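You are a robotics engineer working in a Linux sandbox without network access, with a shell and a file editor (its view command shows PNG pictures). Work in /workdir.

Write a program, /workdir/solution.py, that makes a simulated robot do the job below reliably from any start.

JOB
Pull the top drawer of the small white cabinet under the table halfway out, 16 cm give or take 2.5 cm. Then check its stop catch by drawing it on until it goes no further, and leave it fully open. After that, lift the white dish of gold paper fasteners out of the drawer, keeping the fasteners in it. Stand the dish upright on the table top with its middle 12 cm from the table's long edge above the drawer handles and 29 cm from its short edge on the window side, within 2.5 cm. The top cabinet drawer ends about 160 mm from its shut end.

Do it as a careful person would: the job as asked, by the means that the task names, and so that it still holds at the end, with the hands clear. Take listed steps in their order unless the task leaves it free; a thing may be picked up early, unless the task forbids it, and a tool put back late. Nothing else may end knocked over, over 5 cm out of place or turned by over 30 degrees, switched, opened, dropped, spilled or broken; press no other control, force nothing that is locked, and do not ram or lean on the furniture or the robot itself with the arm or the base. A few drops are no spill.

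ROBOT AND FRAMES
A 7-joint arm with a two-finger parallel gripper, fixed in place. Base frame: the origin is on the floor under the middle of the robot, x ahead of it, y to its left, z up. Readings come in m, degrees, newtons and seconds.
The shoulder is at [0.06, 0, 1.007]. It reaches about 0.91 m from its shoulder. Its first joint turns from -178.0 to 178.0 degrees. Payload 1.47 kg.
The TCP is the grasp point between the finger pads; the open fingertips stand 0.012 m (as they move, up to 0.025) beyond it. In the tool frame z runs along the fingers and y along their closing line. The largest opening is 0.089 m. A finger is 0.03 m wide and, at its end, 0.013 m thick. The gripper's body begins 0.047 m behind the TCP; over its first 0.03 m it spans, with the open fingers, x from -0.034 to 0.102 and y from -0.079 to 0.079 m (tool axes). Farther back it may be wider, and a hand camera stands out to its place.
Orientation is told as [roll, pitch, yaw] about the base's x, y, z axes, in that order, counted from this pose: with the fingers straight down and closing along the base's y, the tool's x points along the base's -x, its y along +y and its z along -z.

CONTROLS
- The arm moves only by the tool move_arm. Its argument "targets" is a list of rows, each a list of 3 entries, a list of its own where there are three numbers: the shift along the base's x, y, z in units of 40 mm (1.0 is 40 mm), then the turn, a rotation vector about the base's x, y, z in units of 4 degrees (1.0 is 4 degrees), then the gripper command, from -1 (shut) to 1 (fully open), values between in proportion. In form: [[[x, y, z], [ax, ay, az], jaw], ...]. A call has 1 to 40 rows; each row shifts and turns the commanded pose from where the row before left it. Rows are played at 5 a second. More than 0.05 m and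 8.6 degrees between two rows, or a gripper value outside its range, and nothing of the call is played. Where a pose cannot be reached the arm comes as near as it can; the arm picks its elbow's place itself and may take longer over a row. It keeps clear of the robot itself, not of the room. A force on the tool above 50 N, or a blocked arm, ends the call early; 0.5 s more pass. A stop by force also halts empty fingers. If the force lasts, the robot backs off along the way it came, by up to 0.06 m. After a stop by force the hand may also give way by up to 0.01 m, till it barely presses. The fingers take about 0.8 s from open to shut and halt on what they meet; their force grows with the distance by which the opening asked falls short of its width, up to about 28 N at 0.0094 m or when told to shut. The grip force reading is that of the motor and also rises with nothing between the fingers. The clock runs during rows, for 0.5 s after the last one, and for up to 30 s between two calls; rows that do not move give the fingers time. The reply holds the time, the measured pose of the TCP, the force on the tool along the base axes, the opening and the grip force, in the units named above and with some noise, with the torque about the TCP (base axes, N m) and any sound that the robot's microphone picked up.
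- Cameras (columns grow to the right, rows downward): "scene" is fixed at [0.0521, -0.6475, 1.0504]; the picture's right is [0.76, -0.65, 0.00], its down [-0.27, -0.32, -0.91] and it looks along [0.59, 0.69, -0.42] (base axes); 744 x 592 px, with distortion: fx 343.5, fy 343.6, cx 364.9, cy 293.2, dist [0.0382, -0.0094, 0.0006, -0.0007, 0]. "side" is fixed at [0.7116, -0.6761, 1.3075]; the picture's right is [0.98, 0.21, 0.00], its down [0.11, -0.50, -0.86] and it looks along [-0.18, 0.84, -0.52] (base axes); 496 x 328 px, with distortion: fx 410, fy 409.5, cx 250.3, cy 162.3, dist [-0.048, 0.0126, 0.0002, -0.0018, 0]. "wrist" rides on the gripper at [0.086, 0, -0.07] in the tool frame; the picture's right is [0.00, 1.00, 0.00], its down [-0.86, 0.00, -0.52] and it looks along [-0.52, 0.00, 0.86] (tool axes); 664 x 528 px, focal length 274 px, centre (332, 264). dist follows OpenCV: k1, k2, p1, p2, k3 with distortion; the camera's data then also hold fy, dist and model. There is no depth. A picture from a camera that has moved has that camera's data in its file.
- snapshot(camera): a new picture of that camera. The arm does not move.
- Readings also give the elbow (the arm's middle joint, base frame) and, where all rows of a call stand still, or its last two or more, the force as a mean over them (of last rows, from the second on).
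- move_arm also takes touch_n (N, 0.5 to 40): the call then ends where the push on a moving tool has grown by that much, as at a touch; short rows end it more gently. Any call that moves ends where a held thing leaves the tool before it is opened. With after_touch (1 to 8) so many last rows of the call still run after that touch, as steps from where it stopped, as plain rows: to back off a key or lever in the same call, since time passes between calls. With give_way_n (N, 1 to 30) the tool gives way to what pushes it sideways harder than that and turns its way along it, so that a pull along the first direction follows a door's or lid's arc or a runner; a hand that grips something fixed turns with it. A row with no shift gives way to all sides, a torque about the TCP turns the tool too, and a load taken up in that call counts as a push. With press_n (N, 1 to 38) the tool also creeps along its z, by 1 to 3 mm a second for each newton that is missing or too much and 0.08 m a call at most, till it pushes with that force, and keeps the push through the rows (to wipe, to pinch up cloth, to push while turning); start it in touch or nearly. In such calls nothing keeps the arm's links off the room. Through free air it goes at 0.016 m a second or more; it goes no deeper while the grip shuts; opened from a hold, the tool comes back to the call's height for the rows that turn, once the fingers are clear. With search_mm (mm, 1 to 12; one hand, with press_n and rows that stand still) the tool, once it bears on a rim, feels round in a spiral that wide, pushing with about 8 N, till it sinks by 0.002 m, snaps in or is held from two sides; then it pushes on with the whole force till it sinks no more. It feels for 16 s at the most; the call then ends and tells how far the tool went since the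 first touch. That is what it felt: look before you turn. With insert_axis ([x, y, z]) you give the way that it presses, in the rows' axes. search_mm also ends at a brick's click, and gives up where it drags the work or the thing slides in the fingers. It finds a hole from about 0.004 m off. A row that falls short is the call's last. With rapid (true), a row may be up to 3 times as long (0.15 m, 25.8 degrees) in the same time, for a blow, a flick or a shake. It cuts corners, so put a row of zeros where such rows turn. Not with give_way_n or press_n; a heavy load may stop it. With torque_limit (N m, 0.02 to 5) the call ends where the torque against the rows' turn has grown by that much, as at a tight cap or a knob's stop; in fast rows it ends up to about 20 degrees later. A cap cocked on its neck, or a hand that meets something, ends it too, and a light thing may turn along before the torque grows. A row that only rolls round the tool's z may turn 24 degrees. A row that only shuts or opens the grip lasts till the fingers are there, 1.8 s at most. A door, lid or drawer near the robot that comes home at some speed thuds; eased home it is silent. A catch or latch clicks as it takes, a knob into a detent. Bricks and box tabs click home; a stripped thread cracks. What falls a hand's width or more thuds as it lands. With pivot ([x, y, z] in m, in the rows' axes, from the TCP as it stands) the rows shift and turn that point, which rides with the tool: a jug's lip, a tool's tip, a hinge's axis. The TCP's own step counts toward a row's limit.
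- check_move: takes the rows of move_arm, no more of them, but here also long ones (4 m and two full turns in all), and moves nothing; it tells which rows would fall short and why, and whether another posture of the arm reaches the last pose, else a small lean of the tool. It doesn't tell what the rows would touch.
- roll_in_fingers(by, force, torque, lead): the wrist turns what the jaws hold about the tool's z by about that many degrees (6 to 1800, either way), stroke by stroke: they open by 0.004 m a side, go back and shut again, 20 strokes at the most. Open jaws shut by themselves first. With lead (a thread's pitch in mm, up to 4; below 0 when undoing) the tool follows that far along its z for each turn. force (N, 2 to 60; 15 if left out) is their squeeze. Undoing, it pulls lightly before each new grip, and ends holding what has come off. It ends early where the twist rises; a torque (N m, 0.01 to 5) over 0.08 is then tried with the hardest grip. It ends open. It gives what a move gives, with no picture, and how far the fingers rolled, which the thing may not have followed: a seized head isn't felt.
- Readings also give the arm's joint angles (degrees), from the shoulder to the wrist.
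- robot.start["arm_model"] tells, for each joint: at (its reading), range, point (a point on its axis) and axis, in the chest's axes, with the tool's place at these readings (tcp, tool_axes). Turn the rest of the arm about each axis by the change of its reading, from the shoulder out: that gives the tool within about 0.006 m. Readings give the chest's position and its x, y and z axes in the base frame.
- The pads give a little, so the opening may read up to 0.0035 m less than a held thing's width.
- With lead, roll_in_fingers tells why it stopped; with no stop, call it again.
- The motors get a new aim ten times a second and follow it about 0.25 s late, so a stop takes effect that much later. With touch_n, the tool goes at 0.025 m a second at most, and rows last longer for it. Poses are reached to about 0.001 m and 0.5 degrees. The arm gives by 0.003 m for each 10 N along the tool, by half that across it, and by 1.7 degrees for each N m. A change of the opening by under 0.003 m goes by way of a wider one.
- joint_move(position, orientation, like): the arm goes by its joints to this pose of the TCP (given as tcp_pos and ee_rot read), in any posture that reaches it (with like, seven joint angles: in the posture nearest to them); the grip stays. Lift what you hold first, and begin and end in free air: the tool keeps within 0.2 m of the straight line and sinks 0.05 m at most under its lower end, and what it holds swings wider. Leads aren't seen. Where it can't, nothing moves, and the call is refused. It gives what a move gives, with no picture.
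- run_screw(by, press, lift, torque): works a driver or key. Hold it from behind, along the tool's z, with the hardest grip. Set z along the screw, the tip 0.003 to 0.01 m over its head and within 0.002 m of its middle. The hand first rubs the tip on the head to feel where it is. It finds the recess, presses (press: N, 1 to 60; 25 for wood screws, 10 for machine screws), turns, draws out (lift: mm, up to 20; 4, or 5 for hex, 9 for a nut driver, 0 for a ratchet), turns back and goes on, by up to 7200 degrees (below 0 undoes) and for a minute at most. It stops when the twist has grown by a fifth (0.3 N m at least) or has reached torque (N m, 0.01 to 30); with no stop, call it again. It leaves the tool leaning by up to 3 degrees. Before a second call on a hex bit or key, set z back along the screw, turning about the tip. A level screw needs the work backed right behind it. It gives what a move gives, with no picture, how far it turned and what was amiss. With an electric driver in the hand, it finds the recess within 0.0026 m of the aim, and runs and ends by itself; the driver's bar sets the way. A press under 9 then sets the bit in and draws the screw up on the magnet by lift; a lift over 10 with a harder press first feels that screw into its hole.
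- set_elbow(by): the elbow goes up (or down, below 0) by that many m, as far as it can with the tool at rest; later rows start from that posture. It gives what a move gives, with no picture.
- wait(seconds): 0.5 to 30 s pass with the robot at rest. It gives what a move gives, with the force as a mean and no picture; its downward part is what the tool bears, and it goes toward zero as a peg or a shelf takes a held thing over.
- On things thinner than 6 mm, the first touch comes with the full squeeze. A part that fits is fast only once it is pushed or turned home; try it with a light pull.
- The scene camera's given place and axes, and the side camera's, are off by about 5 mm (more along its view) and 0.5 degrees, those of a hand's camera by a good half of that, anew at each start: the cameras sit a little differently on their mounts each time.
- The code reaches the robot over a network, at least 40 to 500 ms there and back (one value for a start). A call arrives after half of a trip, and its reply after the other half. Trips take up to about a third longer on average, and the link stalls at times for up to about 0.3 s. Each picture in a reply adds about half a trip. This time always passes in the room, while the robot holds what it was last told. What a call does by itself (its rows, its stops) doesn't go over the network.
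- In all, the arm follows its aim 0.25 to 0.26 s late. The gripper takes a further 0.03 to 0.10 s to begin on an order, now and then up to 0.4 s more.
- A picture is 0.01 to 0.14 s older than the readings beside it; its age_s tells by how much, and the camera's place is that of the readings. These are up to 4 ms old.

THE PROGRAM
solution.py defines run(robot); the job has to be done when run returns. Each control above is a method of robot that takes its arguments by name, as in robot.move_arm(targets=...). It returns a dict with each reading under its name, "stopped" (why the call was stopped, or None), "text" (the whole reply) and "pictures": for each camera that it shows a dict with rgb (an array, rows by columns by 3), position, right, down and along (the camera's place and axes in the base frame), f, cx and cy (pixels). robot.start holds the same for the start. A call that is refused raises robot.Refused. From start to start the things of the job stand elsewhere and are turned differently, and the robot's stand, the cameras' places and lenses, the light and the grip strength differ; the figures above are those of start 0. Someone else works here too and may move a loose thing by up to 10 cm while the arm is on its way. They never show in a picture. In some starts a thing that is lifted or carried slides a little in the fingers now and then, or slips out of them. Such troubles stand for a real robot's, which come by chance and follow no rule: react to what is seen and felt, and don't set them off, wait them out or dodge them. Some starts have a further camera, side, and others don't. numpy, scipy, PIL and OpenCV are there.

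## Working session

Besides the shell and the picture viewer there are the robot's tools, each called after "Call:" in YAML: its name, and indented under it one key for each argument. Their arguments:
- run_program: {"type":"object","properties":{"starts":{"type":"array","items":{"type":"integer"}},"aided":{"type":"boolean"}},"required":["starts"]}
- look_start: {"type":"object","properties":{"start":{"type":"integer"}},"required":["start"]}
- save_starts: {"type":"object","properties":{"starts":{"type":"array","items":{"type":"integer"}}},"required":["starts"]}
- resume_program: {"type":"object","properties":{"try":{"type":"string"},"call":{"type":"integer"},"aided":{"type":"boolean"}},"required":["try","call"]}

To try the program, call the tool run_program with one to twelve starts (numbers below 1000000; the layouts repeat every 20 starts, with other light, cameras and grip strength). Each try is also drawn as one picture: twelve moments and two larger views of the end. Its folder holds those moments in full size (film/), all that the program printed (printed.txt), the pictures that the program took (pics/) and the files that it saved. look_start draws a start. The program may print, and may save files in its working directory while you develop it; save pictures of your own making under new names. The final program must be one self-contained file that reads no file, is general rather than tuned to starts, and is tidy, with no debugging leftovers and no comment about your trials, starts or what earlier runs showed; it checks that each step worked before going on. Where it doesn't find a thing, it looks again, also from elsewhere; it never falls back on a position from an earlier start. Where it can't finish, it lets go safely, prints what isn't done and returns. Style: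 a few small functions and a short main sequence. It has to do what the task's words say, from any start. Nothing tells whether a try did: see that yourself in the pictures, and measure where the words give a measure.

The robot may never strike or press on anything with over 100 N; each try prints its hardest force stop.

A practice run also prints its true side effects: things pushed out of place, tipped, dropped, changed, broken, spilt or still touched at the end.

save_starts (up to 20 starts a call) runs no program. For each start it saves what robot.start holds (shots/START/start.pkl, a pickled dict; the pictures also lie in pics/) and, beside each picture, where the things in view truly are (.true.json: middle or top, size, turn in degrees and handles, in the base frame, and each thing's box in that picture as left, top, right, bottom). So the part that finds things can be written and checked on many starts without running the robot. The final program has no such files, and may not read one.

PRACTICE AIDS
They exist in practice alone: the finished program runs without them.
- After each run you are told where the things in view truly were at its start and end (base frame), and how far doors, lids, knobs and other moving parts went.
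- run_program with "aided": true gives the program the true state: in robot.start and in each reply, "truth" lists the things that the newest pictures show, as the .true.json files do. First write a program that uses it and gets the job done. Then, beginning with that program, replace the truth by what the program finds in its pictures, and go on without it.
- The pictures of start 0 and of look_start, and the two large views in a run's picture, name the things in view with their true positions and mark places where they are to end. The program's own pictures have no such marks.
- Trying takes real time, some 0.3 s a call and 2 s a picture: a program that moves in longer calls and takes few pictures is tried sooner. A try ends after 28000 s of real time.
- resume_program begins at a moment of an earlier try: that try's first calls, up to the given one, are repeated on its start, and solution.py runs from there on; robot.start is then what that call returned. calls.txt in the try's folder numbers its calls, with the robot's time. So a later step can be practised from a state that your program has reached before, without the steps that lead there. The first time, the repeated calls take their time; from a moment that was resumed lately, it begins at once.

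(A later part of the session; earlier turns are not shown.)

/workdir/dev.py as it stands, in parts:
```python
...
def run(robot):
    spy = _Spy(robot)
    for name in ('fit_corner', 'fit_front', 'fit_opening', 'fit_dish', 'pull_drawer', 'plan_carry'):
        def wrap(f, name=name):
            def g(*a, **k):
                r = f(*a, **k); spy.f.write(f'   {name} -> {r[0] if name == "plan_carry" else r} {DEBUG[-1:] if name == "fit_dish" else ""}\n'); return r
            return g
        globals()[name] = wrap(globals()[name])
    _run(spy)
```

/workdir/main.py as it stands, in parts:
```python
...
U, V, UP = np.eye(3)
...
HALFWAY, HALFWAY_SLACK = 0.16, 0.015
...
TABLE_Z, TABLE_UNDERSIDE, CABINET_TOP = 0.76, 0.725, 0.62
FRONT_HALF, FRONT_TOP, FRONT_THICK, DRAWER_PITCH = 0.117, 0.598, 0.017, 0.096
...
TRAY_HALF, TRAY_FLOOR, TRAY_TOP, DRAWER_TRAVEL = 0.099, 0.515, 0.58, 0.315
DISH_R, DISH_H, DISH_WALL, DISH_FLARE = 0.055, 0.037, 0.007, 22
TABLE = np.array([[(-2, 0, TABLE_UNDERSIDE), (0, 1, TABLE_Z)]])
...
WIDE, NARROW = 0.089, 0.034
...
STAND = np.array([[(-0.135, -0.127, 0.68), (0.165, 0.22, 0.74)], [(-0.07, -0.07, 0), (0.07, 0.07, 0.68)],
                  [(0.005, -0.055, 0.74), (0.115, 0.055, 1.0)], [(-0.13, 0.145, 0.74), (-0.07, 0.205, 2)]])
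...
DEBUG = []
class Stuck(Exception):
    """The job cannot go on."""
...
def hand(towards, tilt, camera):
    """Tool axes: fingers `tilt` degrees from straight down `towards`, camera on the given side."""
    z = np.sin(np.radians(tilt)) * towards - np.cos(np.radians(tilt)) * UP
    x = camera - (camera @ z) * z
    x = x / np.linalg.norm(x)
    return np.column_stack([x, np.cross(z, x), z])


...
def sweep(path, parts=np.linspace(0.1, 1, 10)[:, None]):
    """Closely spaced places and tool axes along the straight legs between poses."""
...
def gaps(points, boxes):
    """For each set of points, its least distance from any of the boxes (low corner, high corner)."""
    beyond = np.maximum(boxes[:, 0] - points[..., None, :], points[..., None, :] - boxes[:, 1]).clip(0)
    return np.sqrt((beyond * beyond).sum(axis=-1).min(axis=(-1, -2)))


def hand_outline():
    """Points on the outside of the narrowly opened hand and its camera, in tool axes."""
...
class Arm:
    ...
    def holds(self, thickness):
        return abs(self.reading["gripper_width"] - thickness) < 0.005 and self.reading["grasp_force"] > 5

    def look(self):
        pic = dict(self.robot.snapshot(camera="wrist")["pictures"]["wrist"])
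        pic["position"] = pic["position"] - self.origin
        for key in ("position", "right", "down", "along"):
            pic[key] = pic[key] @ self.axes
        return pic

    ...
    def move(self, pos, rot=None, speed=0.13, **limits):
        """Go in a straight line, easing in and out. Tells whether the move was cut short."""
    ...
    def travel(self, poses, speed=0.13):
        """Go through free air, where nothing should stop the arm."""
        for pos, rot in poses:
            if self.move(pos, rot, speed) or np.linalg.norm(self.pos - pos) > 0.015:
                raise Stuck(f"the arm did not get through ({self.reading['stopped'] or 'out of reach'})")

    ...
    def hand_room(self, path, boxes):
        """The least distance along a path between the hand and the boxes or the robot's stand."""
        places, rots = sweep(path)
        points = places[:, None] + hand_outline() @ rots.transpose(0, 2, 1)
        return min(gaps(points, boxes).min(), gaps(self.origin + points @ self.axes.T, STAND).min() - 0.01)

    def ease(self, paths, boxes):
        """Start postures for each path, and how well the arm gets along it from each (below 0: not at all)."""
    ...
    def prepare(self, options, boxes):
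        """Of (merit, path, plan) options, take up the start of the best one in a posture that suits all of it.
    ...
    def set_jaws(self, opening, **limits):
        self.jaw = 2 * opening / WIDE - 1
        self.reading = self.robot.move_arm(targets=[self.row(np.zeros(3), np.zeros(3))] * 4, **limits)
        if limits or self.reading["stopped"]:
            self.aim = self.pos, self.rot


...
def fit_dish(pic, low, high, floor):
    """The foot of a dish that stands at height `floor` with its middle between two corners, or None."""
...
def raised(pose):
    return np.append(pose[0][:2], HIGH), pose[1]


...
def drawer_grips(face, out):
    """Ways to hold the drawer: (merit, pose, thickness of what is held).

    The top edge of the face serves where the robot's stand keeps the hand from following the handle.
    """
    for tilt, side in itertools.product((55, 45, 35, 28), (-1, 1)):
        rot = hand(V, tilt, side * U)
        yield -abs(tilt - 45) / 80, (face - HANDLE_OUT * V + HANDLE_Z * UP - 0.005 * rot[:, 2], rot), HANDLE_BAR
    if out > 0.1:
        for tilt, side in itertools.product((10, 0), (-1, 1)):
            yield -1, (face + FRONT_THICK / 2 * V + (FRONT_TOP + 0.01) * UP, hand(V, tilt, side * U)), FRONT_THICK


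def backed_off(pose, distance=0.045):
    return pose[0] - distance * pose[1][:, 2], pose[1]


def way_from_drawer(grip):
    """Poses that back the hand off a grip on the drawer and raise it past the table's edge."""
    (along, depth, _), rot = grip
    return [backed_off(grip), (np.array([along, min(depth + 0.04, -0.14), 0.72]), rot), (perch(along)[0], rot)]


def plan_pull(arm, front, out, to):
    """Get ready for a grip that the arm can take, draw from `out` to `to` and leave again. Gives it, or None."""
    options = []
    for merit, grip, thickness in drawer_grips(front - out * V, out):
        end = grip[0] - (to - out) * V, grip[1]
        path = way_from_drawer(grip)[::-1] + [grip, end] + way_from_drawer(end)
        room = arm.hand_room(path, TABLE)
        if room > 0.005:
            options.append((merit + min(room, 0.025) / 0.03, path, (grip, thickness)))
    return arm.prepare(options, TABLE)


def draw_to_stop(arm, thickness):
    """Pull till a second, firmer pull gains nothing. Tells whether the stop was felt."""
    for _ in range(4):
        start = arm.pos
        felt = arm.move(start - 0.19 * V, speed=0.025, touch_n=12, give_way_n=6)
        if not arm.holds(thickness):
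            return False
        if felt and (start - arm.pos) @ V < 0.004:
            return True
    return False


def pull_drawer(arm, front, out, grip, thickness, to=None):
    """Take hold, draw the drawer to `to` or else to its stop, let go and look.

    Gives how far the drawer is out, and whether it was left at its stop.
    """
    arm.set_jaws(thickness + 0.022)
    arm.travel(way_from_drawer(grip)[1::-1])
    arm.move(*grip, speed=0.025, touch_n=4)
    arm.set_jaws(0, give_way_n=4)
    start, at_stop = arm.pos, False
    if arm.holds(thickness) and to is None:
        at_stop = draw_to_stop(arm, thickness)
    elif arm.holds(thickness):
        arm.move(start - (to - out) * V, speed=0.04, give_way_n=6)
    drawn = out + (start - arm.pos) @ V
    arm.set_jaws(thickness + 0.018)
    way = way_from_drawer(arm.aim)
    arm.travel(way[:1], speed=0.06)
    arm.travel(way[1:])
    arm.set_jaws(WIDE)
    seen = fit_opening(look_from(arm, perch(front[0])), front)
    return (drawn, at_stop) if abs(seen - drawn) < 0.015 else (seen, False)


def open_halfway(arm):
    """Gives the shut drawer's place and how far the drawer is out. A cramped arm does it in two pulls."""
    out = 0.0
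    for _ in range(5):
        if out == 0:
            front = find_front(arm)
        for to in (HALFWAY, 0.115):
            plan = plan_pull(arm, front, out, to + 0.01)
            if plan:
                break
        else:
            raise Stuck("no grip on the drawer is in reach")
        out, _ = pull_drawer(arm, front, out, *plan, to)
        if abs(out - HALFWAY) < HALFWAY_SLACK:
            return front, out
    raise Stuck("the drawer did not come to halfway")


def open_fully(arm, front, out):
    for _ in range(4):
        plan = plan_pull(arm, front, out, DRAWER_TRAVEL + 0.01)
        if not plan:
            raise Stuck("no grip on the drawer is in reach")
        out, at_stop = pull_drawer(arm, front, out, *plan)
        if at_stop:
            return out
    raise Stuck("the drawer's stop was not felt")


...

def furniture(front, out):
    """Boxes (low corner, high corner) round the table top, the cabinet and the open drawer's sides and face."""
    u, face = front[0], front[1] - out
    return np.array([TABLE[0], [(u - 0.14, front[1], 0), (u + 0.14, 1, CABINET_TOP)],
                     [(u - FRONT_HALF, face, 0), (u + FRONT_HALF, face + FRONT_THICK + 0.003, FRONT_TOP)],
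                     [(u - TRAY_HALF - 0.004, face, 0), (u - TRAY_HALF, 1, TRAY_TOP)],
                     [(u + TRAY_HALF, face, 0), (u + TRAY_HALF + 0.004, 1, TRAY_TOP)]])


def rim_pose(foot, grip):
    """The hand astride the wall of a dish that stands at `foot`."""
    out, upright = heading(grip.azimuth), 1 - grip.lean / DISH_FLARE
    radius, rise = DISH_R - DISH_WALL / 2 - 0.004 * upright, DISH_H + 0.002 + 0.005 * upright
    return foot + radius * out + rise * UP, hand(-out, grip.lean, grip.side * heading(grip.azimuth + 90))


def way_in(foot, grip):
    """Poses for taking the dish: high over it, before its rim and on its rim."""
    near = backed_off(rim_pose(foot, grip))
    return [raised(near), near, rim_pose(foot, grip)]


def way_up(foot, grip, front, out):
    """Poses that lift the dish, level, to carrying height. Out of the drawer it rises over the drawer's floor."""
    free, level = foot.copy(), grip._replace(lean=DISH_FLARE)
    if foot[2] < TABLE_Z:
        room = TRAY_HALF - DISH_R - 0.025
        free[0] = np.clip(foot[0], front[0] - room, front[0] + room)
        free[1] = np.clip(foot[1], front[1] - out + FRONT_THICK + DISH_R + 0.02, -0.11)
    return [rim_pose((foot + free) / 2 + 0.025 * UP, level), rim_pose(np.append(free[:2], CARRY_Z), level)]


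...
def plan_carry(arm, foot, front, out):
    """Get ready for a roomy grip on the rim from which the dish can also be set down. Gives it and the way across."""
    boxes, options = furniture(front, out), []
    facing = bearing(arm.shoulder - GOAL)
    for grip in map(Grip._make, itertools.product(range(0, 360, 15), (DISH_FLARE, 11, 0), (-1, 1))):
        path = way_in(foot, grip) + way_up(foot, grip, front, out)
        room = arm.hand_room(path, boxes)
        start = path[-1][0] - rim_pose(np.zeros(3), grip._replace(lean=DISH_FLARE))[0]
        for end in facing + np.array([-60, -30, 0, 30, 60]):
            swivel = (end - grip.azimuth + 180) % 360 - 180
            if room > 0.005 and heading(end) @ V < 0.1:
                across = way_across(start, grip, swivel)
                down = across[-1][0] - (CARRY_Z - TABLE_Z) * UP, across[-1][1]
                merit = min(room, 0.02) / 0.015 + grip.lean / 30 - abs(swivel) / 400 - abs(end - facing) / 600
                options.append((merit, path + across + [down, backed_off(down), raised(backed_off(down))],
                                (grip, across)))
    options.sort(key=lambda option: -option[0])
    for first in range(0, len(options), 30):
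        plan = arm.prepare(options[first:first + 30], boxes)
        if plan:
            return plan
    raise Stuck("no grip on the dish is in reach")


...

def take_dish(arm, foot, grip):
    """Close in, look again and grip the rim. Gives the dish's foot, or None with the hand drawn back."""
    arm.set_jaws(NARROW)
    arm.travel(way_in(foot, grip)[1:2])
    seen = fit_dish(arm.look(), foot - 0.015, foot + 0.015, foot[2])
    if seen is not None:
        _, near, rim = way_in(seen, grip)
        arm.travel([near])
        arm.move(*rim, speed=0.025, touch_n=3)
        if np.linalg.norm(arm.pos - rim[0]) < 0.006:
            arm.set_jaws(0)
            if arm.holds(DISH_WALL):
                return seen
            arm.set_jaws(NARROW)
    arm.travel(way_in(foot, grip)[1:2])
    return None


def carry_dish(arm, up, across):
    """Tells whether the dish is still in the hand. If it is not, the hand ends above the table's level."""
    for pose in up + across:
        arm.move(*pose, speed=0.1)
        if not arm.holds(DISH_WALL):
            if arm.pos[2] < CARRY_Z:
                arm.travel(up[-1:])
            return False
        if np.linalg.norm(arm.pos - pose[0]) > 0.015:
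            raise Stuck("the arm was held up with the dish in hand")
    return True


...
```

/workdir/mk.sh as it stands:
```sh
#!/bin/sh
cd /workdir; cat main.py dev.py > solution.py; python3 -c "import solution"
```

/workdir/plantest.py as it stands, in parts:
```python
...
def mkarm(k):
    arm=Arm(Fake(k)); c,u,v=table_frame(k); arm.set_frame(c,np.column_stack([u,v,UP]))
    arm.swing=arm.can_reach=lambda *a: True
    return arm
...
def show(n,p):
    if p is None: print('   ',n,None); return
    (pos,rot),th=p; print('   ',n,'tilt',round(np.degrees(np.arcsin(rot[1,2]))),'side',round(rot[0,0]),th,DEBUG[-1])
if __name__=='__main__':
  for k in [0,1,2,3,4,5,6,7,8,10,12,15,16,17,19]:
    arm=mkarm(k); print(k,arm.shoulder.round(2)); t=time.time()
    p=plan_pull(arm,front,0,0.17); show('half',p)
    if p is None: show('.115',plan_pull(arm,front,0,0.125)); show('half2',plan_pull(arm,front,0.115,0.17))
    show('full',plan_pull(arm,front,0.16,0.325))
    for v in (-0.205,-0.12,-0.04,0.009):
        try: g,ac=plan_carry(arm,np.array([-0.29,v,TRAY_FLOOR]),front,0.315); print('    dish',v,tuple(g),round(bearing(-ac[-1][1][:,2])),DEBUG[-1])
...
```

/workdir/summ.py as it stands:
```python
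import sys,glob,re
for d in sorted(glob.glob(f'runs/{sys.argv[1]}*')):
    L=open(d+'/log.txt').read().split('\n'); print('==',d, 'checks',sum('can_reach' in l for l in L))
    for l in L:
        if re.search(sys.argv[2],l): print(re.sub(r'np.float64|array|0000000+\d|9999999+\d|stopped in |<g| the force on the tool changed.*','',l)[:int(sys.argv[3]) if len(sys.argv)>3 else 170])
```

```bash
cd /workdir && python3 summ.py 011_start16 'pull_drawer|draw_to' 150 | sed 's/F\[.*q\[/q[/' | head -60; python3 - <<'EOF'
from plantest import *
np.set_printoptions(precision=3,suppress=True,linewidth=200)
for k,out,to in((16,0.16,0.325),(16,0,0.17),(2,0.16,0.325)):
  arm=mkarm(k)
  for merit,grip,th in drawer_grips(front-out*V,out):
    end=grip[0]-(to-out)*V,grip[1]
    path=way_from_drawer(grip)[::-1]+[grip,end]+way_from_drawer(end)
    pl,ro=sweep(path); pts=pl[:,None]+hand_outline()@ro.transpose(0,2,1)
    g=gaps(arm.origin+pts@arm.axes.T,STAND)
    st,e=arm.ease([path],TABLE)
    print(k,th,round(np.degrees(np.arcsin(grip[1][1,2]))),round(grip[1][0,0]),'table',gaps(pts,TABLE).min().round(3),'stand',g.min().round(3),g.argmin(),'ease',e.max().round(2),(e>0).sum())
EOF
```

```text
== runs/011_start16 checks 32
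23 set_jaws<pull_drawer t39.3 p[-0.2898, -0.1397, 0.9797] q[0, -25, -1, 139, -1, 66, -1]  
24 move<travel<pull_drawer t45.2 p[-0.2896, -0.1502, 0.7598] q[77, -33, -100, 161, -128, 22, 3]  
25 move<travel<pull_drawer t47.9 p[-0.2905, -0.0379, 0.5961] q[114, -71, -133, 129, -144, 38, 2]  
26 move<pull_drawer t50.6 p[-0.2903, -0.017, 0.5559] q[117, -79, -135, 121, -146, 38, 1] {'touch_n': 4} 
27 set_jaws<pull_drawer t52.7 p[-0.2902, -0.0154, 0.5573] q[117, -79, -135, 121, -146, 38, 1] {'give_way_n': 4} 
28 move<pull_drawer t57.7 p[-0.2902, -0.1758, 0.5574] q[100, -75, -144, 146, -169, 48, 10] {'give_way_n': 6} 
29 set_jaws<pull_drawer t59.7 p[-0.2896, -0.1769, 0.5565] q[100, -75, -144, 146, -169, 47, 10]  
30 move<pull_drawer t61.5 p[-0.2889, -0.1987, 0.5952] q[95, -67, -141, 154, -168, 46, 10]  
31 move<pull_drawer t64.0 p[-0.2885, -0.1519, 0.7591] q[76, -35, -100, 162, -128, 23, 1]  
32 moveo_to_perch<pull_drawer t66.8 p[-0.289, -0.1409, 0.9794] q[38, -59, -38, 161, -48, 50, -57]  
33 swingo_to_perch<pull_drawer t68.9 p[-0.2903, -0.1394, 0.98] q[0, -25, -1, 139, 0, 66, -1]  
34 set_jawso_to_perch<pull_drawer t71.2 p[-0.2901, -0.1396, 0.9801] q[0, -26, -1, 139, -1, 66, -1]  
35 look<pull_drawer []
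   pull_drawer -> ((0.1603), False)
59 set_jaws<pull_drawer t81.2 p[-0.2901, -0.1396, 0.9801] q[0, -26, -1, 139, -1, 66, -1]  
60 move<travel<pull_drawer t86.1 p[-0.2894, -0.1506, 0.7603] q[13, 2, -14, 157, 1, 21, -92]  
61 move<travel<pull_drawer t88.1 p[-0.2904, -0.126, 0.6531] q[4, 29, -2, 148, 15, 3, -103]  
62 move<pull_drawer t90.9 p[-0.29, -0.1258, 0.6077] q[0, 39, 1, 144, 15, -4, -103] {'touch_n': 4} 
63 set_jaws<pull_drawer t93.0 p[-0.2899, -0.1253, 0.6077] q[0, 39, 2, 144, 14, -4, -103] {'give_way_n': 4} 
64 move<draw_to_stop<pull_drawer t100.9 p[-0.2899, -0.2794, 0.6077] q[2, 43, -6, 169, -8, -33, -85] {'touch_n': 12, 'giv
65 move<draw_to_stop<pull_drawer t102.2 p[-0.2899, -0.2795, 0.6078] q[0, 43, -4, 169, -5, -33, -88] {'touch_n': 12, 'g
66 set_jaws<pull_drawer t104.0 p[-0.2899, -0.2795, 0.6077] q[0, 43, -4, 169, -5, -33, -88]  
67 move<pull_drawer t105.9 p[-0.29, -0.2802, 0.6524] q[0, 27, -4, 175, -6, -23, -88]  
68 move<pull_drawer t107.9 p[-0.2897, -0.2286, 0.7594] q[-9, -12, 9, 173, 7, 18, -96]  
69 moveo_to_perch<pull_drawer t110.9 p[-0.29, -0.14, 0.98] q[-10, -26, 8, 140, 4, 66, -95]  
70 swingo_to_perch<pull_drawer t113.8 p[-0.2895, -0.1397, 0.9797] q[-3, -25, 1, 139, 1, 66, -2]  
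71 set_jawso_to_perch<pull_drawer t116.0 p[-0.2895, -0.1398, 0.9797] q[-3, -25, 1, 139, 1, 66, -2]  
72 look<pull_drawer [([-0.288, -0.04, 0.534], 0)]
   pull_drawer -> ((0.3145), True)
16 0.012 55 -1 table 0.106 stand 0.0 15 ease -0.0 0
16 0.012 55 1 table 0.106 stand 0.0 15 ease -0.0 0
16 0.012 45 -1 table 0.105 stand 0.0 18 ease -0.0 0
16 0.012 45 1 table 0.105 stand 0.0 18 ease -0.0 0
16 0.012 35 -1 table 0.106 stand 0.0 31 ease -0.0 0
16 0.012 35 1 table 0.106 stand 0.0 31 ease -0.0 0
16 0.012 28 -1 table 0.1 stand 0.0 34 ease -0.0 0
16 0.012 28 1 table 0.1 stand 0.0 34 ease -0.0 0
16 0.017 10 -1 table 0.051 stand 0.0 45 ease 0.02 1
16 0.017 10 1 table 0.051 stand 0.0 45 ease -0.0 0
16 0.017 0 -1 table 0.033 stand 0.0 41 ease 0.56 7
16 0.017 0 1 table 0.033 stand 0.0 41 ease 0.55 5
16 0.012 55 -1 table 0.058 stand 0.0 40 ease -0.0 0
16 0.012 55 1 table 0.058 stand 0.0 40 ease -0.0 0
16 0.012 45 -1 table 0.04 stand 0.0 39 ease -0.0 0
16 0.012 45 1 table 0.04 stand 0.0 39 ease -0.0 0
16 0.012 35 -1 table 0.019 stand 0.0 43 ease -0.0 0
16 0.012 35 1 table 0.019 stand 0.0 43 ease -0.0 0
16 0.012 28 -1 table 0.009 stand 0.028 47 ease 0.09 2
16 0.012 28 1 table 0.009 stand 0.028 47 ease -0.0 0
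2 0.012 55 -1 table 0.106 stand 0.0 53 ease 0.01 1
2 0.012 55 1 table 0.106 stand 0.0 54 ease 0.03 1
2 0.012 45 -1 table 0.105 stand 0.0 37 ease -0.06 0
2 0.012 45 1 table 0.105 stand 0.0 37 ease 0.29 4
2 0.012 35 -1 table 0.106 stand 0.0 40 ease 0.07 1
2 0.012 35 1 table 0.106 stand 0.0 40 ease 0.23 5
2 0.012 28 -1 table 0.1 stand 0.0 50 ease 0.51 2
2 0.012 28 1 table 0.1 stand 0.005 50 ease 0.18 4
2 0.017 10 -1 table 0.051 stand 0.056 50 ease 0.72 9
2 0.017 10 1 table 0.051 stand 0.081 50 ease -0.0 0
2 0.017 0 -1 table 0.033 stand 0.073 40 ease 0.78 10
2 0.017 0 1 table 0.033 stand 0.094 41 ease 0.77 13
```

```bash
cd /workdir && python3 - <<'EOF'
s=open('main.py').read()
s=s.replace("itertools.product((55, 45, 35, 28), (-1, 1))","itertools.product((55, 45, 35, 28, 20), (-1, 1))")
s=s.replace('''        for tilt, side in itertools.product((10, 0), (-1, 1)):
            yield -1, (face + FRONT_THICK / 2 * V + (FRONT_TOP + 0.01) * UP, hand(V, tilt, side * U)), FRONT_THICK''','''        for tilt, side in itertools.product((0, -10), (-1, 1)):
            rot = hand(V, tilt, side * U)
            yield -1, (face + FRONT_THICK / 2 * V + (FRONT_TOP - 0.005) * UP - 0.015 * rot[:, 2], rot), FRONT_THICK''')
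a=s.index('def plan_pull('); b=s.index('def draw_to_stop(')
s=s[:a]+'''def plan_pull(arm, front, out, ends):
    """Get ready for a grip that the arm can take, draw from `out` to one of the `ends` and leave again.

    The first end is preferred. Gives the grip, the thickness of what is held and the end.
    """
    options = []
    for (merit, grip, thickness), to in itertools.product(drawer_grips(front - out * V, out), ends):
        end = grip[0] - (to + 0.005 - out) * V, grip[1]
        path = way_from_drawer(grip)[::-1] + [grip, end] + way_from_drawer(end)
        room = arm.hand_room(path, TABLE)
        if room > 0.002:
            options.append((merit + min(room, 0.025) / 0.03 - (to != ends[0]) * 0.8, path, (grip, thickness, to)))
    plan = arm.prepare(options, TABLE)
    if not plan:
        raise Stuck("no grip on the drawer is in reach")
    return plan


'''+s[b:]
s=s.replace('''def pull_drawer(arm, front, out, grip, thickness, to=None):
    """Take hold, draw the drawer to `to` or else to its stop, let go and look.
''','''def pull_drawer(arm, front, out, ends):
    """Take hold, draw the drawer on (to its stop, if the end is its full travel), let go and look.
''')
s=s.replace('''    arm.set_jaws(thickness + 0.022)
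''','''    grip, thickness, to = plan_pull(arm, front, out, ends)
    arm.set_jaws(thickness + 0.022)
''')
s=s.replace("if arm.holds(thickness) and to is None:","if arm.holds(thickness) and to == DRAWER_TRAVEL:")
a=s.index('        for to in (HALFWAY, 0.115):'); b=s.index('        if abs(out - HALFWAY)')
s=s[:a]+'''        out, _ = pull_drawer(arm, front, out, (HALFWAY, 0.115) if out < 0.1 else (HALFWAY,))
'''+s[b:]
a=s.index('        plan = plan_pull(arm, front, out, DRAWER_TRAVEL'); b=s.index('        if at_stop:')
s=s[:a]+'''        out, at_stop = pull_drawer(arm, front, out, (DRAWER_TRAVEL,))
'''+s[b:]
a=s.index('def way_in('); b=s.index('def way_up(')
s=s[:a]+'''def way_in(foot, grip):
    """Poses for taking the dish: high up, down past the table's edge, before the rim and on the rim."""
    near = backed_off(rim_pose(foot, grip))
    above = near[0] + 0.05 * UP
    if foot[2] < TABLE_Z:
        above[1] = min(above[1], -0.095)
    return [raised((above, near[1])), (above, near[1]), near, rim_pose(foot, grip)]


'''+s[b:]
a=s.index('def take_dish('); b=s.index('def carry_dish(')
s=s[:a]+'''def take_dish(arm, foot, grip):
    """Close in, look again and grip the rim. Gives the dish's foot, or None with the hand drawn back."""
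    approach = way_in(foot, grip)[1:3]
    arm.set_jaws(NARROW)
    arm.travel(approach)
    seen = fit_dish(arm.look(), foot - 0.015, foot + 0.015, foot[2])
    if seen is not None:
        near, rim = way_in(seen, grip)[2:]
        arm.travel([near])
        arm.move(*rim, speed=0.025, touch_n=3)
        if np.linalg.norm(arm.pos - rim[0]) < 0.006:
            arm.set_jaws(0)
            if arm.holds(DISH_WALL):
                return seen
            arm.set_jaws(NARROW)
    arm.travel(approach[::-1])
    return None


'''+s[b:]
s=s.replace("(DISH_FLARE, 11, 0), (-1, 1))","(DISH_FLARE, 16, 10, 3), (-1, 1))")
open('main.py','w').write(s)
t=open('plantest.py').read()
t=t.replace("(pos,rot),th=p;","(pos,rot),th,to=p;").replace("th,DEBUG[-1])","th,to,DEBUG[-1])")
t=t.replace("p=plan_pull(arm,front,0,0.17); show('half',p)","p=plan_pull(arm,front,0,(0.16,0.115)); show('half',p)")
t=t.replace("if p is None: show('.115',plan_pull(arm,front,0,0.125)); show('half2',plan_pull(arm,front,0.115,0.17))","if p[2]<0.15: show('half2',plan_pull(arm,front,0.115,(0.16,)))")
t=t.replace("plan_pull(arm,front,0.16,0.325)","plan_pull(arm,front,0.16,(0.315,))").replace("[0,1,2,3,4,5,6,7,8,10,12,15,16,17,19]","map(int,sys.argv[1:])").replace("(-0.205,-0.12,-0.04,0.009)","(-0.205,-0.17,-0.145,-0.12,-0.08,0.009)")
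open('plantest.py','w').write(t)
EOF
python3 plantest.py 16 2 6 0
```

```text
16 [-0.3  -0.48  1.01]
    half tilt 28 side -1 0.012 0.16 (0.18, 0.07, [52, -70, -45, 159, -60, 63, -48], 6)
    full tilt -10 side 1 0.017 0.315 (0.72, 0.0, [-7, -17, 5, 131, 1, 76, 87], 28)
    dish -0.205 (105, 16, -1) -151 (0.78, 2.21, [-27, -15, 28, 127, 3, 82, 73], 264)
    dish -0.17 (135, 3, -1) -151 (0.75, 1.33, [-1, -23, 6, 136, 0, 68, 49], 221)
    dish -0.145 (225, 3, -1) -121 (0.6, 1.28, [71, -59, -46, 144, -41, 86, 0], 64)
    dish -0.12 (240, 10, -1) -121 (0.63, 1.59, [71, -62, -45, 147, -48, 85, -12], 36)
    dish -0.08 (255, 22, -1) -91 (0.63, 2.33, [66, -67, -44, 153, -60, 78, -25], 41)
    dish 0.009 (270, 22, -1) -91 (0.44, 2.2, [64, -60, -53, 147, -59, 65, -48], 43)
    t 37.4
2 [-0.51 -0.45  1.01]
    half tilt 45 side 1 0.012 0.16 (0.63, 1.31, [-2, -38, 0, 160, 57, 38, 2], 123)
    full tilt 0 side -1 0.017 0.315 (0.78, 0.53, [7, -18, 3, 133, 1, 65, -126], 62)
    dish -0.205 (105, 16, -1) -171 (0.79, 2.21, [51, -13, -30, 125, -17, 79, 57], 269)
    dish -0.17 (0, 16, 1) -51 (0.81, 1.37, [38, -7, -43, 119, 6, 78, -50], 222)
    dish -0.145 (315, 3, -1) -51 (0.74, 1.55, [80, -54, -60, 132, -42, 83, -141], 148)
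    dish -0.12 (300, 10, -1) -81 (0.75, 1.81, [79, -59, -61, 134, -42, 79, -126], 137)
    dish -0.08 (285, 22, -1) -81 (0.74, 2.56, [76, -66, -61, 141, -46, 67, -109], 149)
    dish 0.009 (285, 22, -1) -81 (0.72, 2.46, [85, -59, -66, 135, -46, 62, -107], 182)
    t 38.1
6 [-0.41 -0.65  1.01]
    half tilt 55 side -1 0.012 0.16 (0.58, 1.19, [15, 0, -2, 143, -65, -28, -48], 156)
    full tilt 20 side -1 0.012 0.315 (0.58, 0.96, [-53, 53, 103, 120, -60, 63, -64], 107)
    dish -0.205 (105, 16, -1) -129 (0.76, 2.12, [52, 21, -20, 87, 0, 87, 63], 122)
    dish -0.17 (210, 3, -1) -129 (0.81, 1.5, [28, -4, 8, 120, -2, 62, -38], 184)
    dish -0.145 (225, 3, -1) -129 (0.82, 1.64, [16, -2, 20, 117, -1, 62, -54], 242)
    dish -0.12 (240, 10, -1) -99 (0.8, 1.89, [31, -4, 4, 122, -4, 53, -67], 284)
    dish -0.08 (255, 22, -1) -99 (0.79, 2.65, [50, -7, -15, 130, -6, 35, -82], 256)
    dish 0.009 (270, 22, -1) -99 (0.81, 2.7, [23, 4, 9, 118, 7, 37, -108], 256)
    t 38.0
0 [-0.61 -0.55  1.01]
    half tilt 45 side 1 0.012 0.16 (0.79, 1.52, [-6, -6, 5, 134, 63, 35, -4], 240)
    full tilt 45 side 1 0.012 0.315 (0.77, 1.5, [-24, -7, 23, 133, 65, 37, -5], 206)
    dish -0.205 (105, 16, -1) -175 (0.85, 2.29, [-27, 21, 49, 94, -26, 85, 57], 297)
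    dish -0.17 (135, 3, -1) -175 (0.85, 1.48, [-49, 14, 67, 107, -16, 69, 23], 352)
    dish -0.145 (225, 3, -1) -115 (0.81, 1.6, [-1, -4, 9, 120, 0, 61, -83], 331)
    dish -0.12 (240, 10, 1) -115 (0.8, 1.91, [9, -6, -2, 124, 1, 52, 81], 347)
    dish -0.08 (255, 22, 1) -115 (0.79, 2.61, [-29, -8, 34, 129, 22, 40, 50], 360)
    dish 0.009 (270, 22, 1) -85 (0.81, 2.63, [-24, 5, 31, 116, 16, 44, 41], 379)
    t 34.8
```

```bash
cd /workdir && python3 - <<'EOF'
s=open('main.py').read()
a=s.index('def furniture('); b=s.index('def rim_pose(')
s=s[:a]+'''def furniture(front, out):
    """Boxes that fill the table top, the cabinet and all that lies beyond the open drawer's sides and face."""
    along, face = front[0], front[1] - out
    return np.array([TABLE[0], [(along - 0.14, front[1], 0), (along + 0.14, 1, CABINET_TOP)],
                     [(-2, face - 0.1, 0), (1, face + FRONT_THICK + 0.003, FRONT_TOP)],
                     [(along - 0.2, face, 0), (along - TRAY_HALF, 1, TRAY_TOP)],
                     [(along + TRAY_HALF, face, 0), (along + 0.2, 1, TRAY_TOP)]])


'''+s[b:]
open('main.py','w').write(s)
d=open('dev.py').read()
d=d.replace("'pull_drawer', 'plan_carry')","'pull_drawer', 'plan_carry', 'plan_pull')")
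d=d.replace('''{r[0] if name == "plan_carry" else r} {DEBUG[-1:] if name == "fit_dish" else ""}''','''{r[0] if name == "plan_carry" else (round(np.degrees(np.arcsin(r[0][1][1,2]))),round(r[0][1][0,0]),r[1:]) if name == "plan_pull" else r} {DEBUG[-1:] if name in ("fit_dish","plan_carry","plan_pull") else ""}''')
open('dev.py','w').write(d)
EOF
./mk.sh; grep -h "look<find_dish" -A1 runs/012*/log.txt | cut -c1-110 | head -40
```

```text
47 look<find_dish<move_dish [([-0.291, -0.202, 0.534], 0)]
   fit_dish -> [-0.294      -0.19972901  0.515     ] [0.432]
--
72 look<find_dish<move_dish []
   fit_dish -> None [0.084]
--
74 look<find_dish<move_dish [([-0.291, 0.122, 0.778], 0), ([-0.295, 0.108, 0.772], 0), ([-0.275, 0.121, 0.772]
   fit_dish -> [-0.293  0.123  0.76 ] [0.637]
--
47 look<find_dish<move_dish [([-0.289, -0.078, 0.534], 0)]
   fit_dish -> [-0.292      -0.07515631  0.515     ] [0.382]
--
71 look<find_dish<move_dish []
   fit_dish -> None [0.086]
--
73 look<find_dish<move_dish [([-0.288, 0.118, 0.778], 0), ([-0.299, 0.108, 0.772], 0), ([-0.277, 0.116, 0.772]
   fit_dish -> [-0.289  0.118  0.76 ] [0.606]
--
62 look<find_dish<move_dish [([-0.291, -0.212, 0.534], 0)]
   fit_dish -> [-0.294      -0.20917278  0.515     ] [0.284]
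--
87 look<find_dish<move_dish []
   fit_dish -> None [0.065]
--
89 look<find_dish<move_dish [([-0.289, 0.121, 0.778], 0), ([-0.287, 0.108, 0.772], 0), ([-0.272, 0.127, 0.772]
   fit_dish -> [-0.29   0.122  0.76 ] [0.624]
--
47 look<find_dish<move_dish [([-0.289, -0.19, 0.534], 0)]
   fit_dish -> [-0.291      -0.19159014  0.515     ] [0.354]
--
72 look<find_dish<move_dish []
   fit_dish -> None [0.076]
--
74 look<find_dish<move_dish [([-0.288, 0.121, 0.778], 0), ([-0.293, 0.108, 0.772], 0), ([-0.271, 0.118, 0.772]
   fit_dish -> [-0.288  0.116  0.76 ] [0.404]
--
47 look<find_dish<move_dish [([-0.288, 0.009, 0.534], 0)]
   fit_dish -> [-0.288       0.00212801  0.515     ] [0.293]
--
71 look<find_dish<move_dish []
```

Call:
run_program:
  starts: [2,4,7,8,16,6,11,14]
  aided: true

```text
start 2: the program ran to its end; ended at 163 s after 73 calls; force stops 0; side effects: none; picture: runs/013_start2/film.png
truly, at the start (base frame, m): top cabinet drawer middle [0.635, 0.267, 0.537], slid to 0.0 (shut 0.0, open 0.315); right front of the table top [0.643, 0.191, 0.76], turned -45.0 degrees; eraser middle [0.778, 0.085, 0.766], turned 25.0 degrees
truly, at the end (base frame, m): top cabinet drawer middle [0.412, 0.044, 0.537], slid to 0.315 (shut 0.0, open 0.315); bead dish middle [0.614, 0.249, 0.778], turned 22.0 degrees; right front of the table top [0.643, 0.191, 0.76], turned -45.0 degrees; paper fastener middle [0.61, 0.235, 0.772], turned 22.0 degrees; paper fastener middle [0.602, 0.257, 0.772], turned 22.0 degrees; paper fastener middle [0.624, 0.253, 0.772], turned 22.0 degrees; eraser middle [0.778, 0.085, 0.766], turned 25.0 degrees; stud pot middle [0.605, 0.486, 0.769], turned -45.0 degrees; gift tag middle [0.746, 0.414, 0.761], turned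 -39.0 degrees; embossing folder middle [0.858, 0.321, 0.822], turned to -0.0 degrees (shut 0.0, open 100.0); press bed middle [0.866, 0.329, 0.816], slid to 0.0 (shut 0.0, open 0.172); stud pot lid middle [0.679, 0.483, 0.764], turned -45.0 degrees
truly, parts that move: top cabinet drawer slides from 0 (shut) to 315 (open) mm: 0 at the start, 0 to 315 on the way, 315 at the end; embossing folder turns from 0 (shut) to 100 (open) degrees: -0 at the start, -0 to -0 on the way, -0 at the end; press bed slides from 0 (shut) to 172 (open) mm: 0 at the start, 0 to 0 on the way, 0 at the end; second cabinet drawer slides from 0 (shut) to 315 (open) mm: 0 at the start, 0 to 0 on the way, 0 at the end; third cabinet drawer slides from 0 (shut) to 315 (open) mm: 0 at the start, 0 to 0 on the way, 0 at the end; fourth cabinet drawer slides from 0 (shut) to 315 (open) mm: 0 at the start, 0 to 0 on the way, 0 at the end; fifth cabinet drawer slides from 0 (shut) to 315 (open) mm: 0 at the start, 0 to 0 on the way, 0 at the end; tweezers leaf turns from 0 (shut) to 5 (open) degrees: -0 at the start, -0 to -0 on the way, -0 at the end

start 4: the program ran to its end; ended at 147 s after 73 calls; force stops 0; side effects: none; picture: runs/013_start4/film.png
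truly, at the start (base frame, m): top cabinet drawer middle [0.31, 0.638, 0.537], slid to 0.0 (shut 0.0, open 0.315); right front of the table top [0.37, 0.59, 0.76], turned 0.0 degrees; eraser middle [0.54, 0.61, 0.766], turned 70.0 degrees
truly, at the end (base frame, m): top cabinet drawer middle [0.31, 0.323, 0.537], slid to 0.315 (shut 0.0, open 0.315); bead dish middle [0.31, 0.616, 0.778], turned 13.0 degrees; right front of the table top [0.37, 0.59, 0.76], turned 0.0 degrees; paper fastener middle [0.307, 0.609, 0.772], turned 13.0 degrees; paper fastener middle [0.324, 0.629, 0.772], turned 13.0 degrees; paper fastener middle [0.303, 0.636, 0.772], turned 12.0 degrees; eraser middle [0.54, 0.61, 0.766], turned 70.0 degrees; gift tag middle [0.285, 0.82, 0.761], turned 6.0 degrees; embossing folder middle [0.43, 0.834, 0.822], turned to -0.0 degrees (shut 0.0, open 100.0); stud pot middle [0.134, 0.772, 0.769], turned 0.0 degrees; press bed middle [0.43, 0.845, 0.816], slid to 0.0 (shut 0.0, open 0.172); stud pot lid middle [0.189, 0.822, 0.764], turned 0.0 degrees
truly, parts that move: top cabinet drawer slides from 0 (shut) to 315 (open) mm: 0 at the start, 0 to 315 on the way, 315 at the end; embossing folder turns from 0 (shut) to 100 (open) degrees: -0 at the start, -0 to -0 on the way, -0 at the end; press bed slides from 0 (shut) to 172 (open) mm: 0 at the start, 0 to 0 on the way, 0 at the end; second cabinet drawer slides from 0 (shut) to 315 (open) mm: 0 at the start, 0 to 0 on the way, 0 at the end; third cabinet drawer slides from 0 (shut) to 315 (open) mm: 0 at the start, 0 to 0 on the way, 0 at the end; fourth cabinet drawer slides from 0 (shut) to 315 (open) mm: 0 at the start, 0 to 0 on the way, 0 at the end; fifth cabinet drawer slides from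 0 (shut) to 315 (open) mm: 0 at the start, 0 to 0 on the way, 0 at the end; tweezers leaf turns from 0 (shut) to 5 (open) degrees: -0 at the start, -0 to -0 on the way, -0 at the end

start 7: the program ran to its end; ended at 143 s after 73 calls; force stops 0; side effects: none; picture: runs/013_start7/film.png
truly, at the start (base frame, m): top cabinet drawer middle [0.705, 0.267, 0.537], slid to 0.0 (shut 0.0, open 0.315); right front of the table top [0.714, 0.191, 0.76], turned -45.0 degrees
truly, at the end (base frame, m): top cabinet drawer middle [0.483, 0.044, 0.537], slid to 0.315 (shut 0.0, open 0.315); bead dish middle [0.686, 0.253, 0.778], turned -36.0 degrees; right front of the table top [0.714, 0.191, 0.76], turned -45.0 degrees; paper fastener middle [0.674, 0.248, 0.772], turned -36.0 degrees; paper fastener middle [0.698, 0.246, 0.772], turned -36.0 degrees; paper fastener middle [0.688, 0.267, 0.772], turned -36.0 degrees; eraser middle [0.848, 0.085, 0.766], turned 25.0 degrees; stud pot middle [0.676, 0.486, 0.769], turned -45.0 degrees; gift tag middle [0.817, 0.414, 0.761], turned -39.0 degrees; embossing folder middle [0.929, 0.321, 0.822], turned to -0.0 degrees (shut 0.0, open 100.0); press bed middle [0.937, 0.329, 0.816], slid to 0.0 (shut 0.0, open 0.172); stud pot lid middle [0.75, 0.483, 0.764], turned -45.0 degrees
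truly, parts that move: top cabinet drawer slides from 0 (shut) to 315 (open) mm: 0 at the start, 0 to 315 on the way, 315 at the end; embossing folder turns from 0 (shut) to 100 (open) degrees: -0 at the start, -0 to -0 on the way, -0 at the end; press bed slides from 0 (shut) to 172 (open) mm: 0 at the start, 0 to 0 on the way, 0 at the end; second cabinet drawer slides from 0 (shut) to 315 (open) mm: 0 at the start, 0 to 0 on the way, 0 at the end; third cabinet drawer slides from 0 (shut) to 315 (open) mm: 0 at the start, 0 to 0 on the way, 0 at the end; fourth cabinet drawer slides from 0 (shut) to 315 (open) mm: 0 at the start, 0 to 0 on the way, 0 at the end; fifth cabinet drawer slides from 0 (shut) to 315 (open) mm: 0 at the start, 0 to 0 on the way, 0 at the end; tweezers leaf turns from 0 (shut) to 5 (open) degrees: -0 at the start, -0 to -0 on the way, -0 at the end

start 8: the program ran to its end; ended at 160 s after 73 calls; force stops 0; side effects: none; picture: runs/013_start8/film.png
truly, at the start (base frame, m): top cabinet drawer middle [0.31, 0.688, 0.537], slid to 0.0 (shut 0.0, open 0.315); right front of the table top [0.37, 0.64, 0.76], turned 0.0 degrees; eraser middle [0.54, 0.66, 0.766], turned 70.0 degrees
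truly, at the end (base frame, m): top cabinet drawer middle [0.31, 0.373, 0.537], slid to 0.315 (shut 0.0, open 0.315); bead dish middle [0.31, 0.662, 0.778], turned 11.0 degrees; right front of the table top [0.37, 0.64, 0.76], turned 0.0 degrees; paper fastener middle [0.304, 0.65, 0.772], turned 11.0 degrees; paper fastener middle [0.321, 0.665, 0.772], turned 10.0 degrees; paper fastener middle [0.3, 0.674, 0.772], turned 11.0 degrees; eraser middle [0.54, 0.66, 0.766], turned 70.0 degrees; stud pot middle [0.134, 0.822, 0.769], turned 0.0 degrees; gift tag middle [0.285, 0.87, 0.761], turned 6.0 degrees; embossing folder middle [0.43, 0.884, 0.822], turned to -0.0 degrees (shut 0.0, open 100.0); press bed middle [0.43, 0.895, 0.816], slid to 0.0 (shut 0.0, open 0.172); stud pot lid middle [0.189, 0.872, 0.764], turned 0.0 degrees
truly, parts that move: top cabinet drawer slides from 0 (shut) to 315 (open) mm: 0 at the start, 0 to 315 on the way, 315 at the end; embossing folder turns from 0 (shut) to 100 (open) degrees: -0 at the start, -0 to -0 on the way, -0 at the end; press bed slides from 0 (shut) to 172 (open) mm: 0 at the start, 0 to 0 on the way, 0 at the end; second cabinet drawer slides from 0 (shut) to 315 (open) mm: 0 at the start, 0 to 0 on the way, 0 at the end; third cabinet drawer slides from 0 (shut) to 315 (open) mm: 0 at the start, 0 to 0 on the way, 0 at the end; fourth cabinet drawer slides from 0 (shut) to 315 (open) mm: 0 at the start, 0 to 0 on the way, 0 at the end; fifth cabinet drawer slides from 0 (shut) to 315 (open) mm: 0 at the start, 0 to 0 on the way, 0 at the end; tweezers leaf turns from 0 (shut) to 5 (open) degrees: -0 at the start, -0 to -0 on the way, -0 at the end

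start 16: the program ran to its end; ended at 157 s after 73 calls; force stops 0; side effects: none; picture: runs/013_start16/film.png
truly, at the start (base frame, m): top cabinet drawer middle [0.688, -0.01, 0.537], slid to 0.0 (shut 0.0, open 0.315); right front of the table top [0.64, -0.07, 0.76], turned -90.0 degrees; eraser middle [0.66, -0.24, 0.766], turned -20.0 degrees
truly, at the end (base frame, m): top cabinet drawer middle [0.373, -0.01, 0.537], slid to 0.315 (shut 0.0, open 0.315); bead dish middle [0.663, -0.009, 0.778], turned -74.0 degrees; right front of the table top [0.64, -0.07, 0.76], turned -90.0 degrees; paper fastener middle [0.651, -0.005, 0.772], turned -74.0 degrees; paper fastener middle [0.668, -0.021, 0.772], turned -74.0 degrees; paper fastener middle [0.674, 0.002, 0.772], turned -74.0 degrees; eraser middle [0.66, -0.24, 0.766], turned -20.0 degrees; gift tag middle [0.87, 0.015, 0.761], turned -84.0 degrees; stud pot middle [0.822, 0.166, 0.769], turned -90.0 degrees; embossing folder middle [0.884, -0.13, 0.822], turned to -0.0 degrees (shut 0.0, open 100.0); press bed middle [0.895, -0.13, 0.816], slid to 0.0 (shut 0.0, open 0.172); stud pot lid middle [0.872, 0.111, 0.764], turned -90.0 degrees
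truly, parts that move: top cabinet drawer slides from 0 (shut) to 315 (open) mm: 0 at the start, 0 to 315 on the way, 315 at the end; embossing folder turns from 0 (shut) to 100 (open) degrees: -0 at the start, -0 to -0 on the way, -0 at the end; press bed slides from 0 (shut) to 172 (open) mm: 0 at the start, 0 to 0 on the way, 0 at the end; second cabinet drawer slides from 0 (shut) to 315 (open) mm: 0 at the start, 0 to 0 on the way, 0 at the end; third cabinet drawer slides from 0 (shut) to 315 (open) mm: 0 at the start, 0 to 0 on the way, 0 at the end; fourth cabinet drawer slides from 0 (shut) to 315 (open) mm: 0 at the start, 0 to 0 on the way, 0 at the end; fifth cabinet drawer slides from 0 (shut) to 315 (open) mm: 0 at the start, 0 to 0 on the way, 0 at the end; tweezers leaf turns from 0 (shut) to 5 (open) degrees: -0 at the start, -0 to -0 on the way, -0 at the end

start 6: the program ran to its end; ended at 174 s after 73 calls; force stops 0; side effects: none; picture: runs/013_start6/film.png
truly, at the start (base frame, m): top cabinet drawer middle [0.705, 0.479, 0.537], slid to 0.0 (shut 0.0, open 0.315); right front of the table top [0.714, 0.403, 0.76], turned -45.0 degrees
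truly, at the end (base frame, m): top cabinet drawer middle [0.483, 0.257, 0.537], slid to 0.315 (shut 0.0, open 0.315); bead dish middle [0.69, 0.463, 0.778], turned -34.0 degrees; right front of the table top [0.714, 0.403, 0.76], turned -45.0 degrees; paper fastener middle [0.677, 0.458, 0.772], turned -34.0 degrees; paper fastener middle [0.699, 0.458, 0.772], turned -31.0 degrees; paper fastener middle [0.689, 0.478, 0.772], turned -32.0 degrees; eraser middle [0.848, 0.297, 0.766], turned 25.0 degrees; embossing folder middle [0.929, 0.533, 0.822], turned to -0.0 degrees (shut 0.0, open 100.0); gift tag middle [0.816, 0.626, 0.761], turned -39.0 degrees; stud pot middle [0.676, 0.698, 0.769], turned -45.0 degrees; press bed middle [0.936, 0.541, 0.816], slid to 0.0 (shut 0.0, open 0.172); stud pot lid middle [0.75, 0.695, 0.764], turned -45.0 degrees
truly, parts that move: top cabinet drawer slides from 0 (shut) to 315 (open) mm: 0 at the start, 0 to 315 on the way, 315 at the end; embossing folder turns from 0 (shut) to 100 (open) degrees: -0 at the start, -0 to -0 on the way, -0 at the end; press bed slides from 0 (shut) to 172 (open) mm: 0 at the start, 0 to 0 on the way, 0 at the end; second cabinet drawer slides from 0 (shut) to 315 (open) mm: 0 at the start, 0 to 0 on the way, 0 at the end; third cabinet drawer slides from 0 (shut) to 315 (open) mm: 0 at the start, 0 to 0 on the way, 0 at the end; fourth cabinet drawer slides from 0 (shut) to 315 (open) mm: 0 at the start, 0 to 0 on the way, 0 at the end; fifth cabinet drawer slides from 0 (shut) to 315 (open) mm: 0 at the start, 0 to 0 on the way, 0 at the end; tweezers leaf turns from 0 (shut) to 5 (open) degrees: -0 at the start, -0 to -0 on the way, -0 at the end

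start 11: the program ran to its end; ended at 153 s after 73 calls; force stops 0; side effects: none; picture: runs/013_start11/film.png
truly, at the start (base frame, m): top cabinet drawer middle [0.705, 0.267, 0.537], slid to 0.0 (shut 0.0, open 0.315); right front of the table top [0.714, 0.191, 0.76], turned -45.0 degrees
truly, at the end (base frame, m): top cabinet drawer middle [0.483, 0.044, 0.537], slid to 0.315 (shut 0.0, open 0.315); bead dish middle [0.683, 0.247, 0.778], turned -159.0 degrees; right front of the table top [0.714, 0.191, 0.76], turned -45.0 degrees; paper fastener middle [0.671, 0.243, 0.772], turned -159.0 degrees; paper fastener middle [0.694, 0.239, 0.772], turned -159.0 degrees; paper fastener middle [0.684, 0.261, 0.772], turned -159.0 degrees; eraser middle [0.848, 0.085, 0.766], turned 25.0 degrees; gift tag middle [0.817, 0.414, 0.761], turned -39.0 degrees; embossing folder middle [0.929, 0.321, 0.822], turned to -0.0 degrees (shut 0.0, open 100.0); stud pot middle [0.676, 0.486, 0.769], turned -45.0 degrees; press bed middle [0.937, 0.329, 0.816], slid to 0.0 (shut 0.0, open 0.172); stud pot lid middle [0.75, 0.483, 0.764], turned -45.0 degrees
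truly, parts that move: top cabinet drawer slides from 0 (shut) to 315 (open) mm: 0 at the start, 0 to 315 on the way, 315 at the end; embossing folder turns from 0 (shut) to 100 (open) degrees: -0 at the start, -0 to -0 on the way, -0 at the end; press bed slides from 0 (shut) to 172 (open) mm: 0 at the start, 0 to 0 on the way, 0 at the end; second cabinet drawer slides from 0 (shut) to 315 (open) mm: 0 at the start, 0 to 0 on the way, 0 at the end; third cabinet drawer slides from 0 (shut) to 315 (open) mm: 0 at the start, 0 to 0 on the way, 0 at the end; fourth cabinet drawer slides from 0 (shut) to 315 (open) mm: 0 at the start, 0 to 0 on the way, 0 at the end; fifth cabinet drawer slides from 0 (shut) to 315 (open) mm: 0 at the start, 0 to 0 on the way, 0 at the end; press crank turns from 0 (shut) to 1080 (open) degrees: 0 at the start, 0 to 0 on the way, 0 at the end

start 14: the program ran to its end; ended at 200 s after 91 calls; force stops 0; side effects: none; picture: runs/013_start14/film.png
truly, at the start (base frame, m): top cabinet drawer middle [0.705, 0.267, 0.537], slid to 0.0 (shut 0.0, open 0.315); right front of the table top [0.714, 0.191, 0.76], turned -45.0 degrees; stud pot middle [0.676, 0.486, 0.769], turned -45.0 degrees; tweezers middle [0.617, 0.597, 0.767], turned 10.0 degrees; pick-up tool cap middle [0.569, 0.625, 0.768], turned 25.0 degrees; tweezers leaf middle [0.623, 0.591, 0.767], turned to -0.0 degrees (shut 0.0, open 5.0)
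truly, at the end (base frame, m): top cabinet drawer middle [0.483, 0.044, 0.537], slid to 0.3149 (shut 0.0, open 0.315); bead dish middle [0.686, 0.252, 0.778], turned -21.0 degrees; right front of the table top [0.714, 0.191, 0.76], turned -45.0 degrees; paper fastener middle [0.704, 0.236, 0.772], turned 37.0 degrees; paper fastener middle [0.676, 0.267, 0.772], turned 11.0 degrees; paper fastener middle [0.686, 0.267, 0.772], turned -132.0 degrees; eraser middle [0.848, 0.085, 0.766], turned 25.0 degrees; stud pot middle [0.676, 0.486, 0.769], turned -45.0 degrees; gift tag middle [0.817, 0.414, 0.761], turned -39.0 degrees; embossing folder middle [0.929, 0.321, 0.822], turned to -0.0 degrees (shut 0.0, open 100.0); press bed middle [0.937, 0.329, 0.816], slid to 0.0 (shut 0.0, open 0.172); stud pot lid middle [0.75, 0.483, 0.764], turned -45.0 degrees
truly, parts that move: top cabinet drawer slides from 0 (shut) to 315 (open) mm: 0 at the start, 0 to 315 on the way, 314.9 at the end; tweezers leaf turns from 0 (shut) to 5 (open) degrees: -0 at the start, -0 to -0 on the way, -0 at the end; embossing folder turns from 0 (shut) to 100 (open) degrees: -0 at the start, -0 to -0 on the way, -0 at the end; press bed slides from 0 (shut) to 172 (open) mm: 0 at the start, 0 to 0 on the way, 0 at the end; second cabinet drawer slides from 0 (shut) to 315 (open) mm: 0 at the start, 0 to 0 on the way, 0 at the end; third cabinet drawer slides from 0 (shut) to 315 (open) mm: 0 at the start, 0 to 0 on the way, 0 at the end; fourth cabinet drawer slides from 0 (shut) to 315 (open) mm: 0 at the start, 0 to 0 on the way, 0 at the end; fifth cabinet drawer slides from 0 (shut) to 315 (open) mm: 0 at the start, 0 to 0 on the way, 0 at the end
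```

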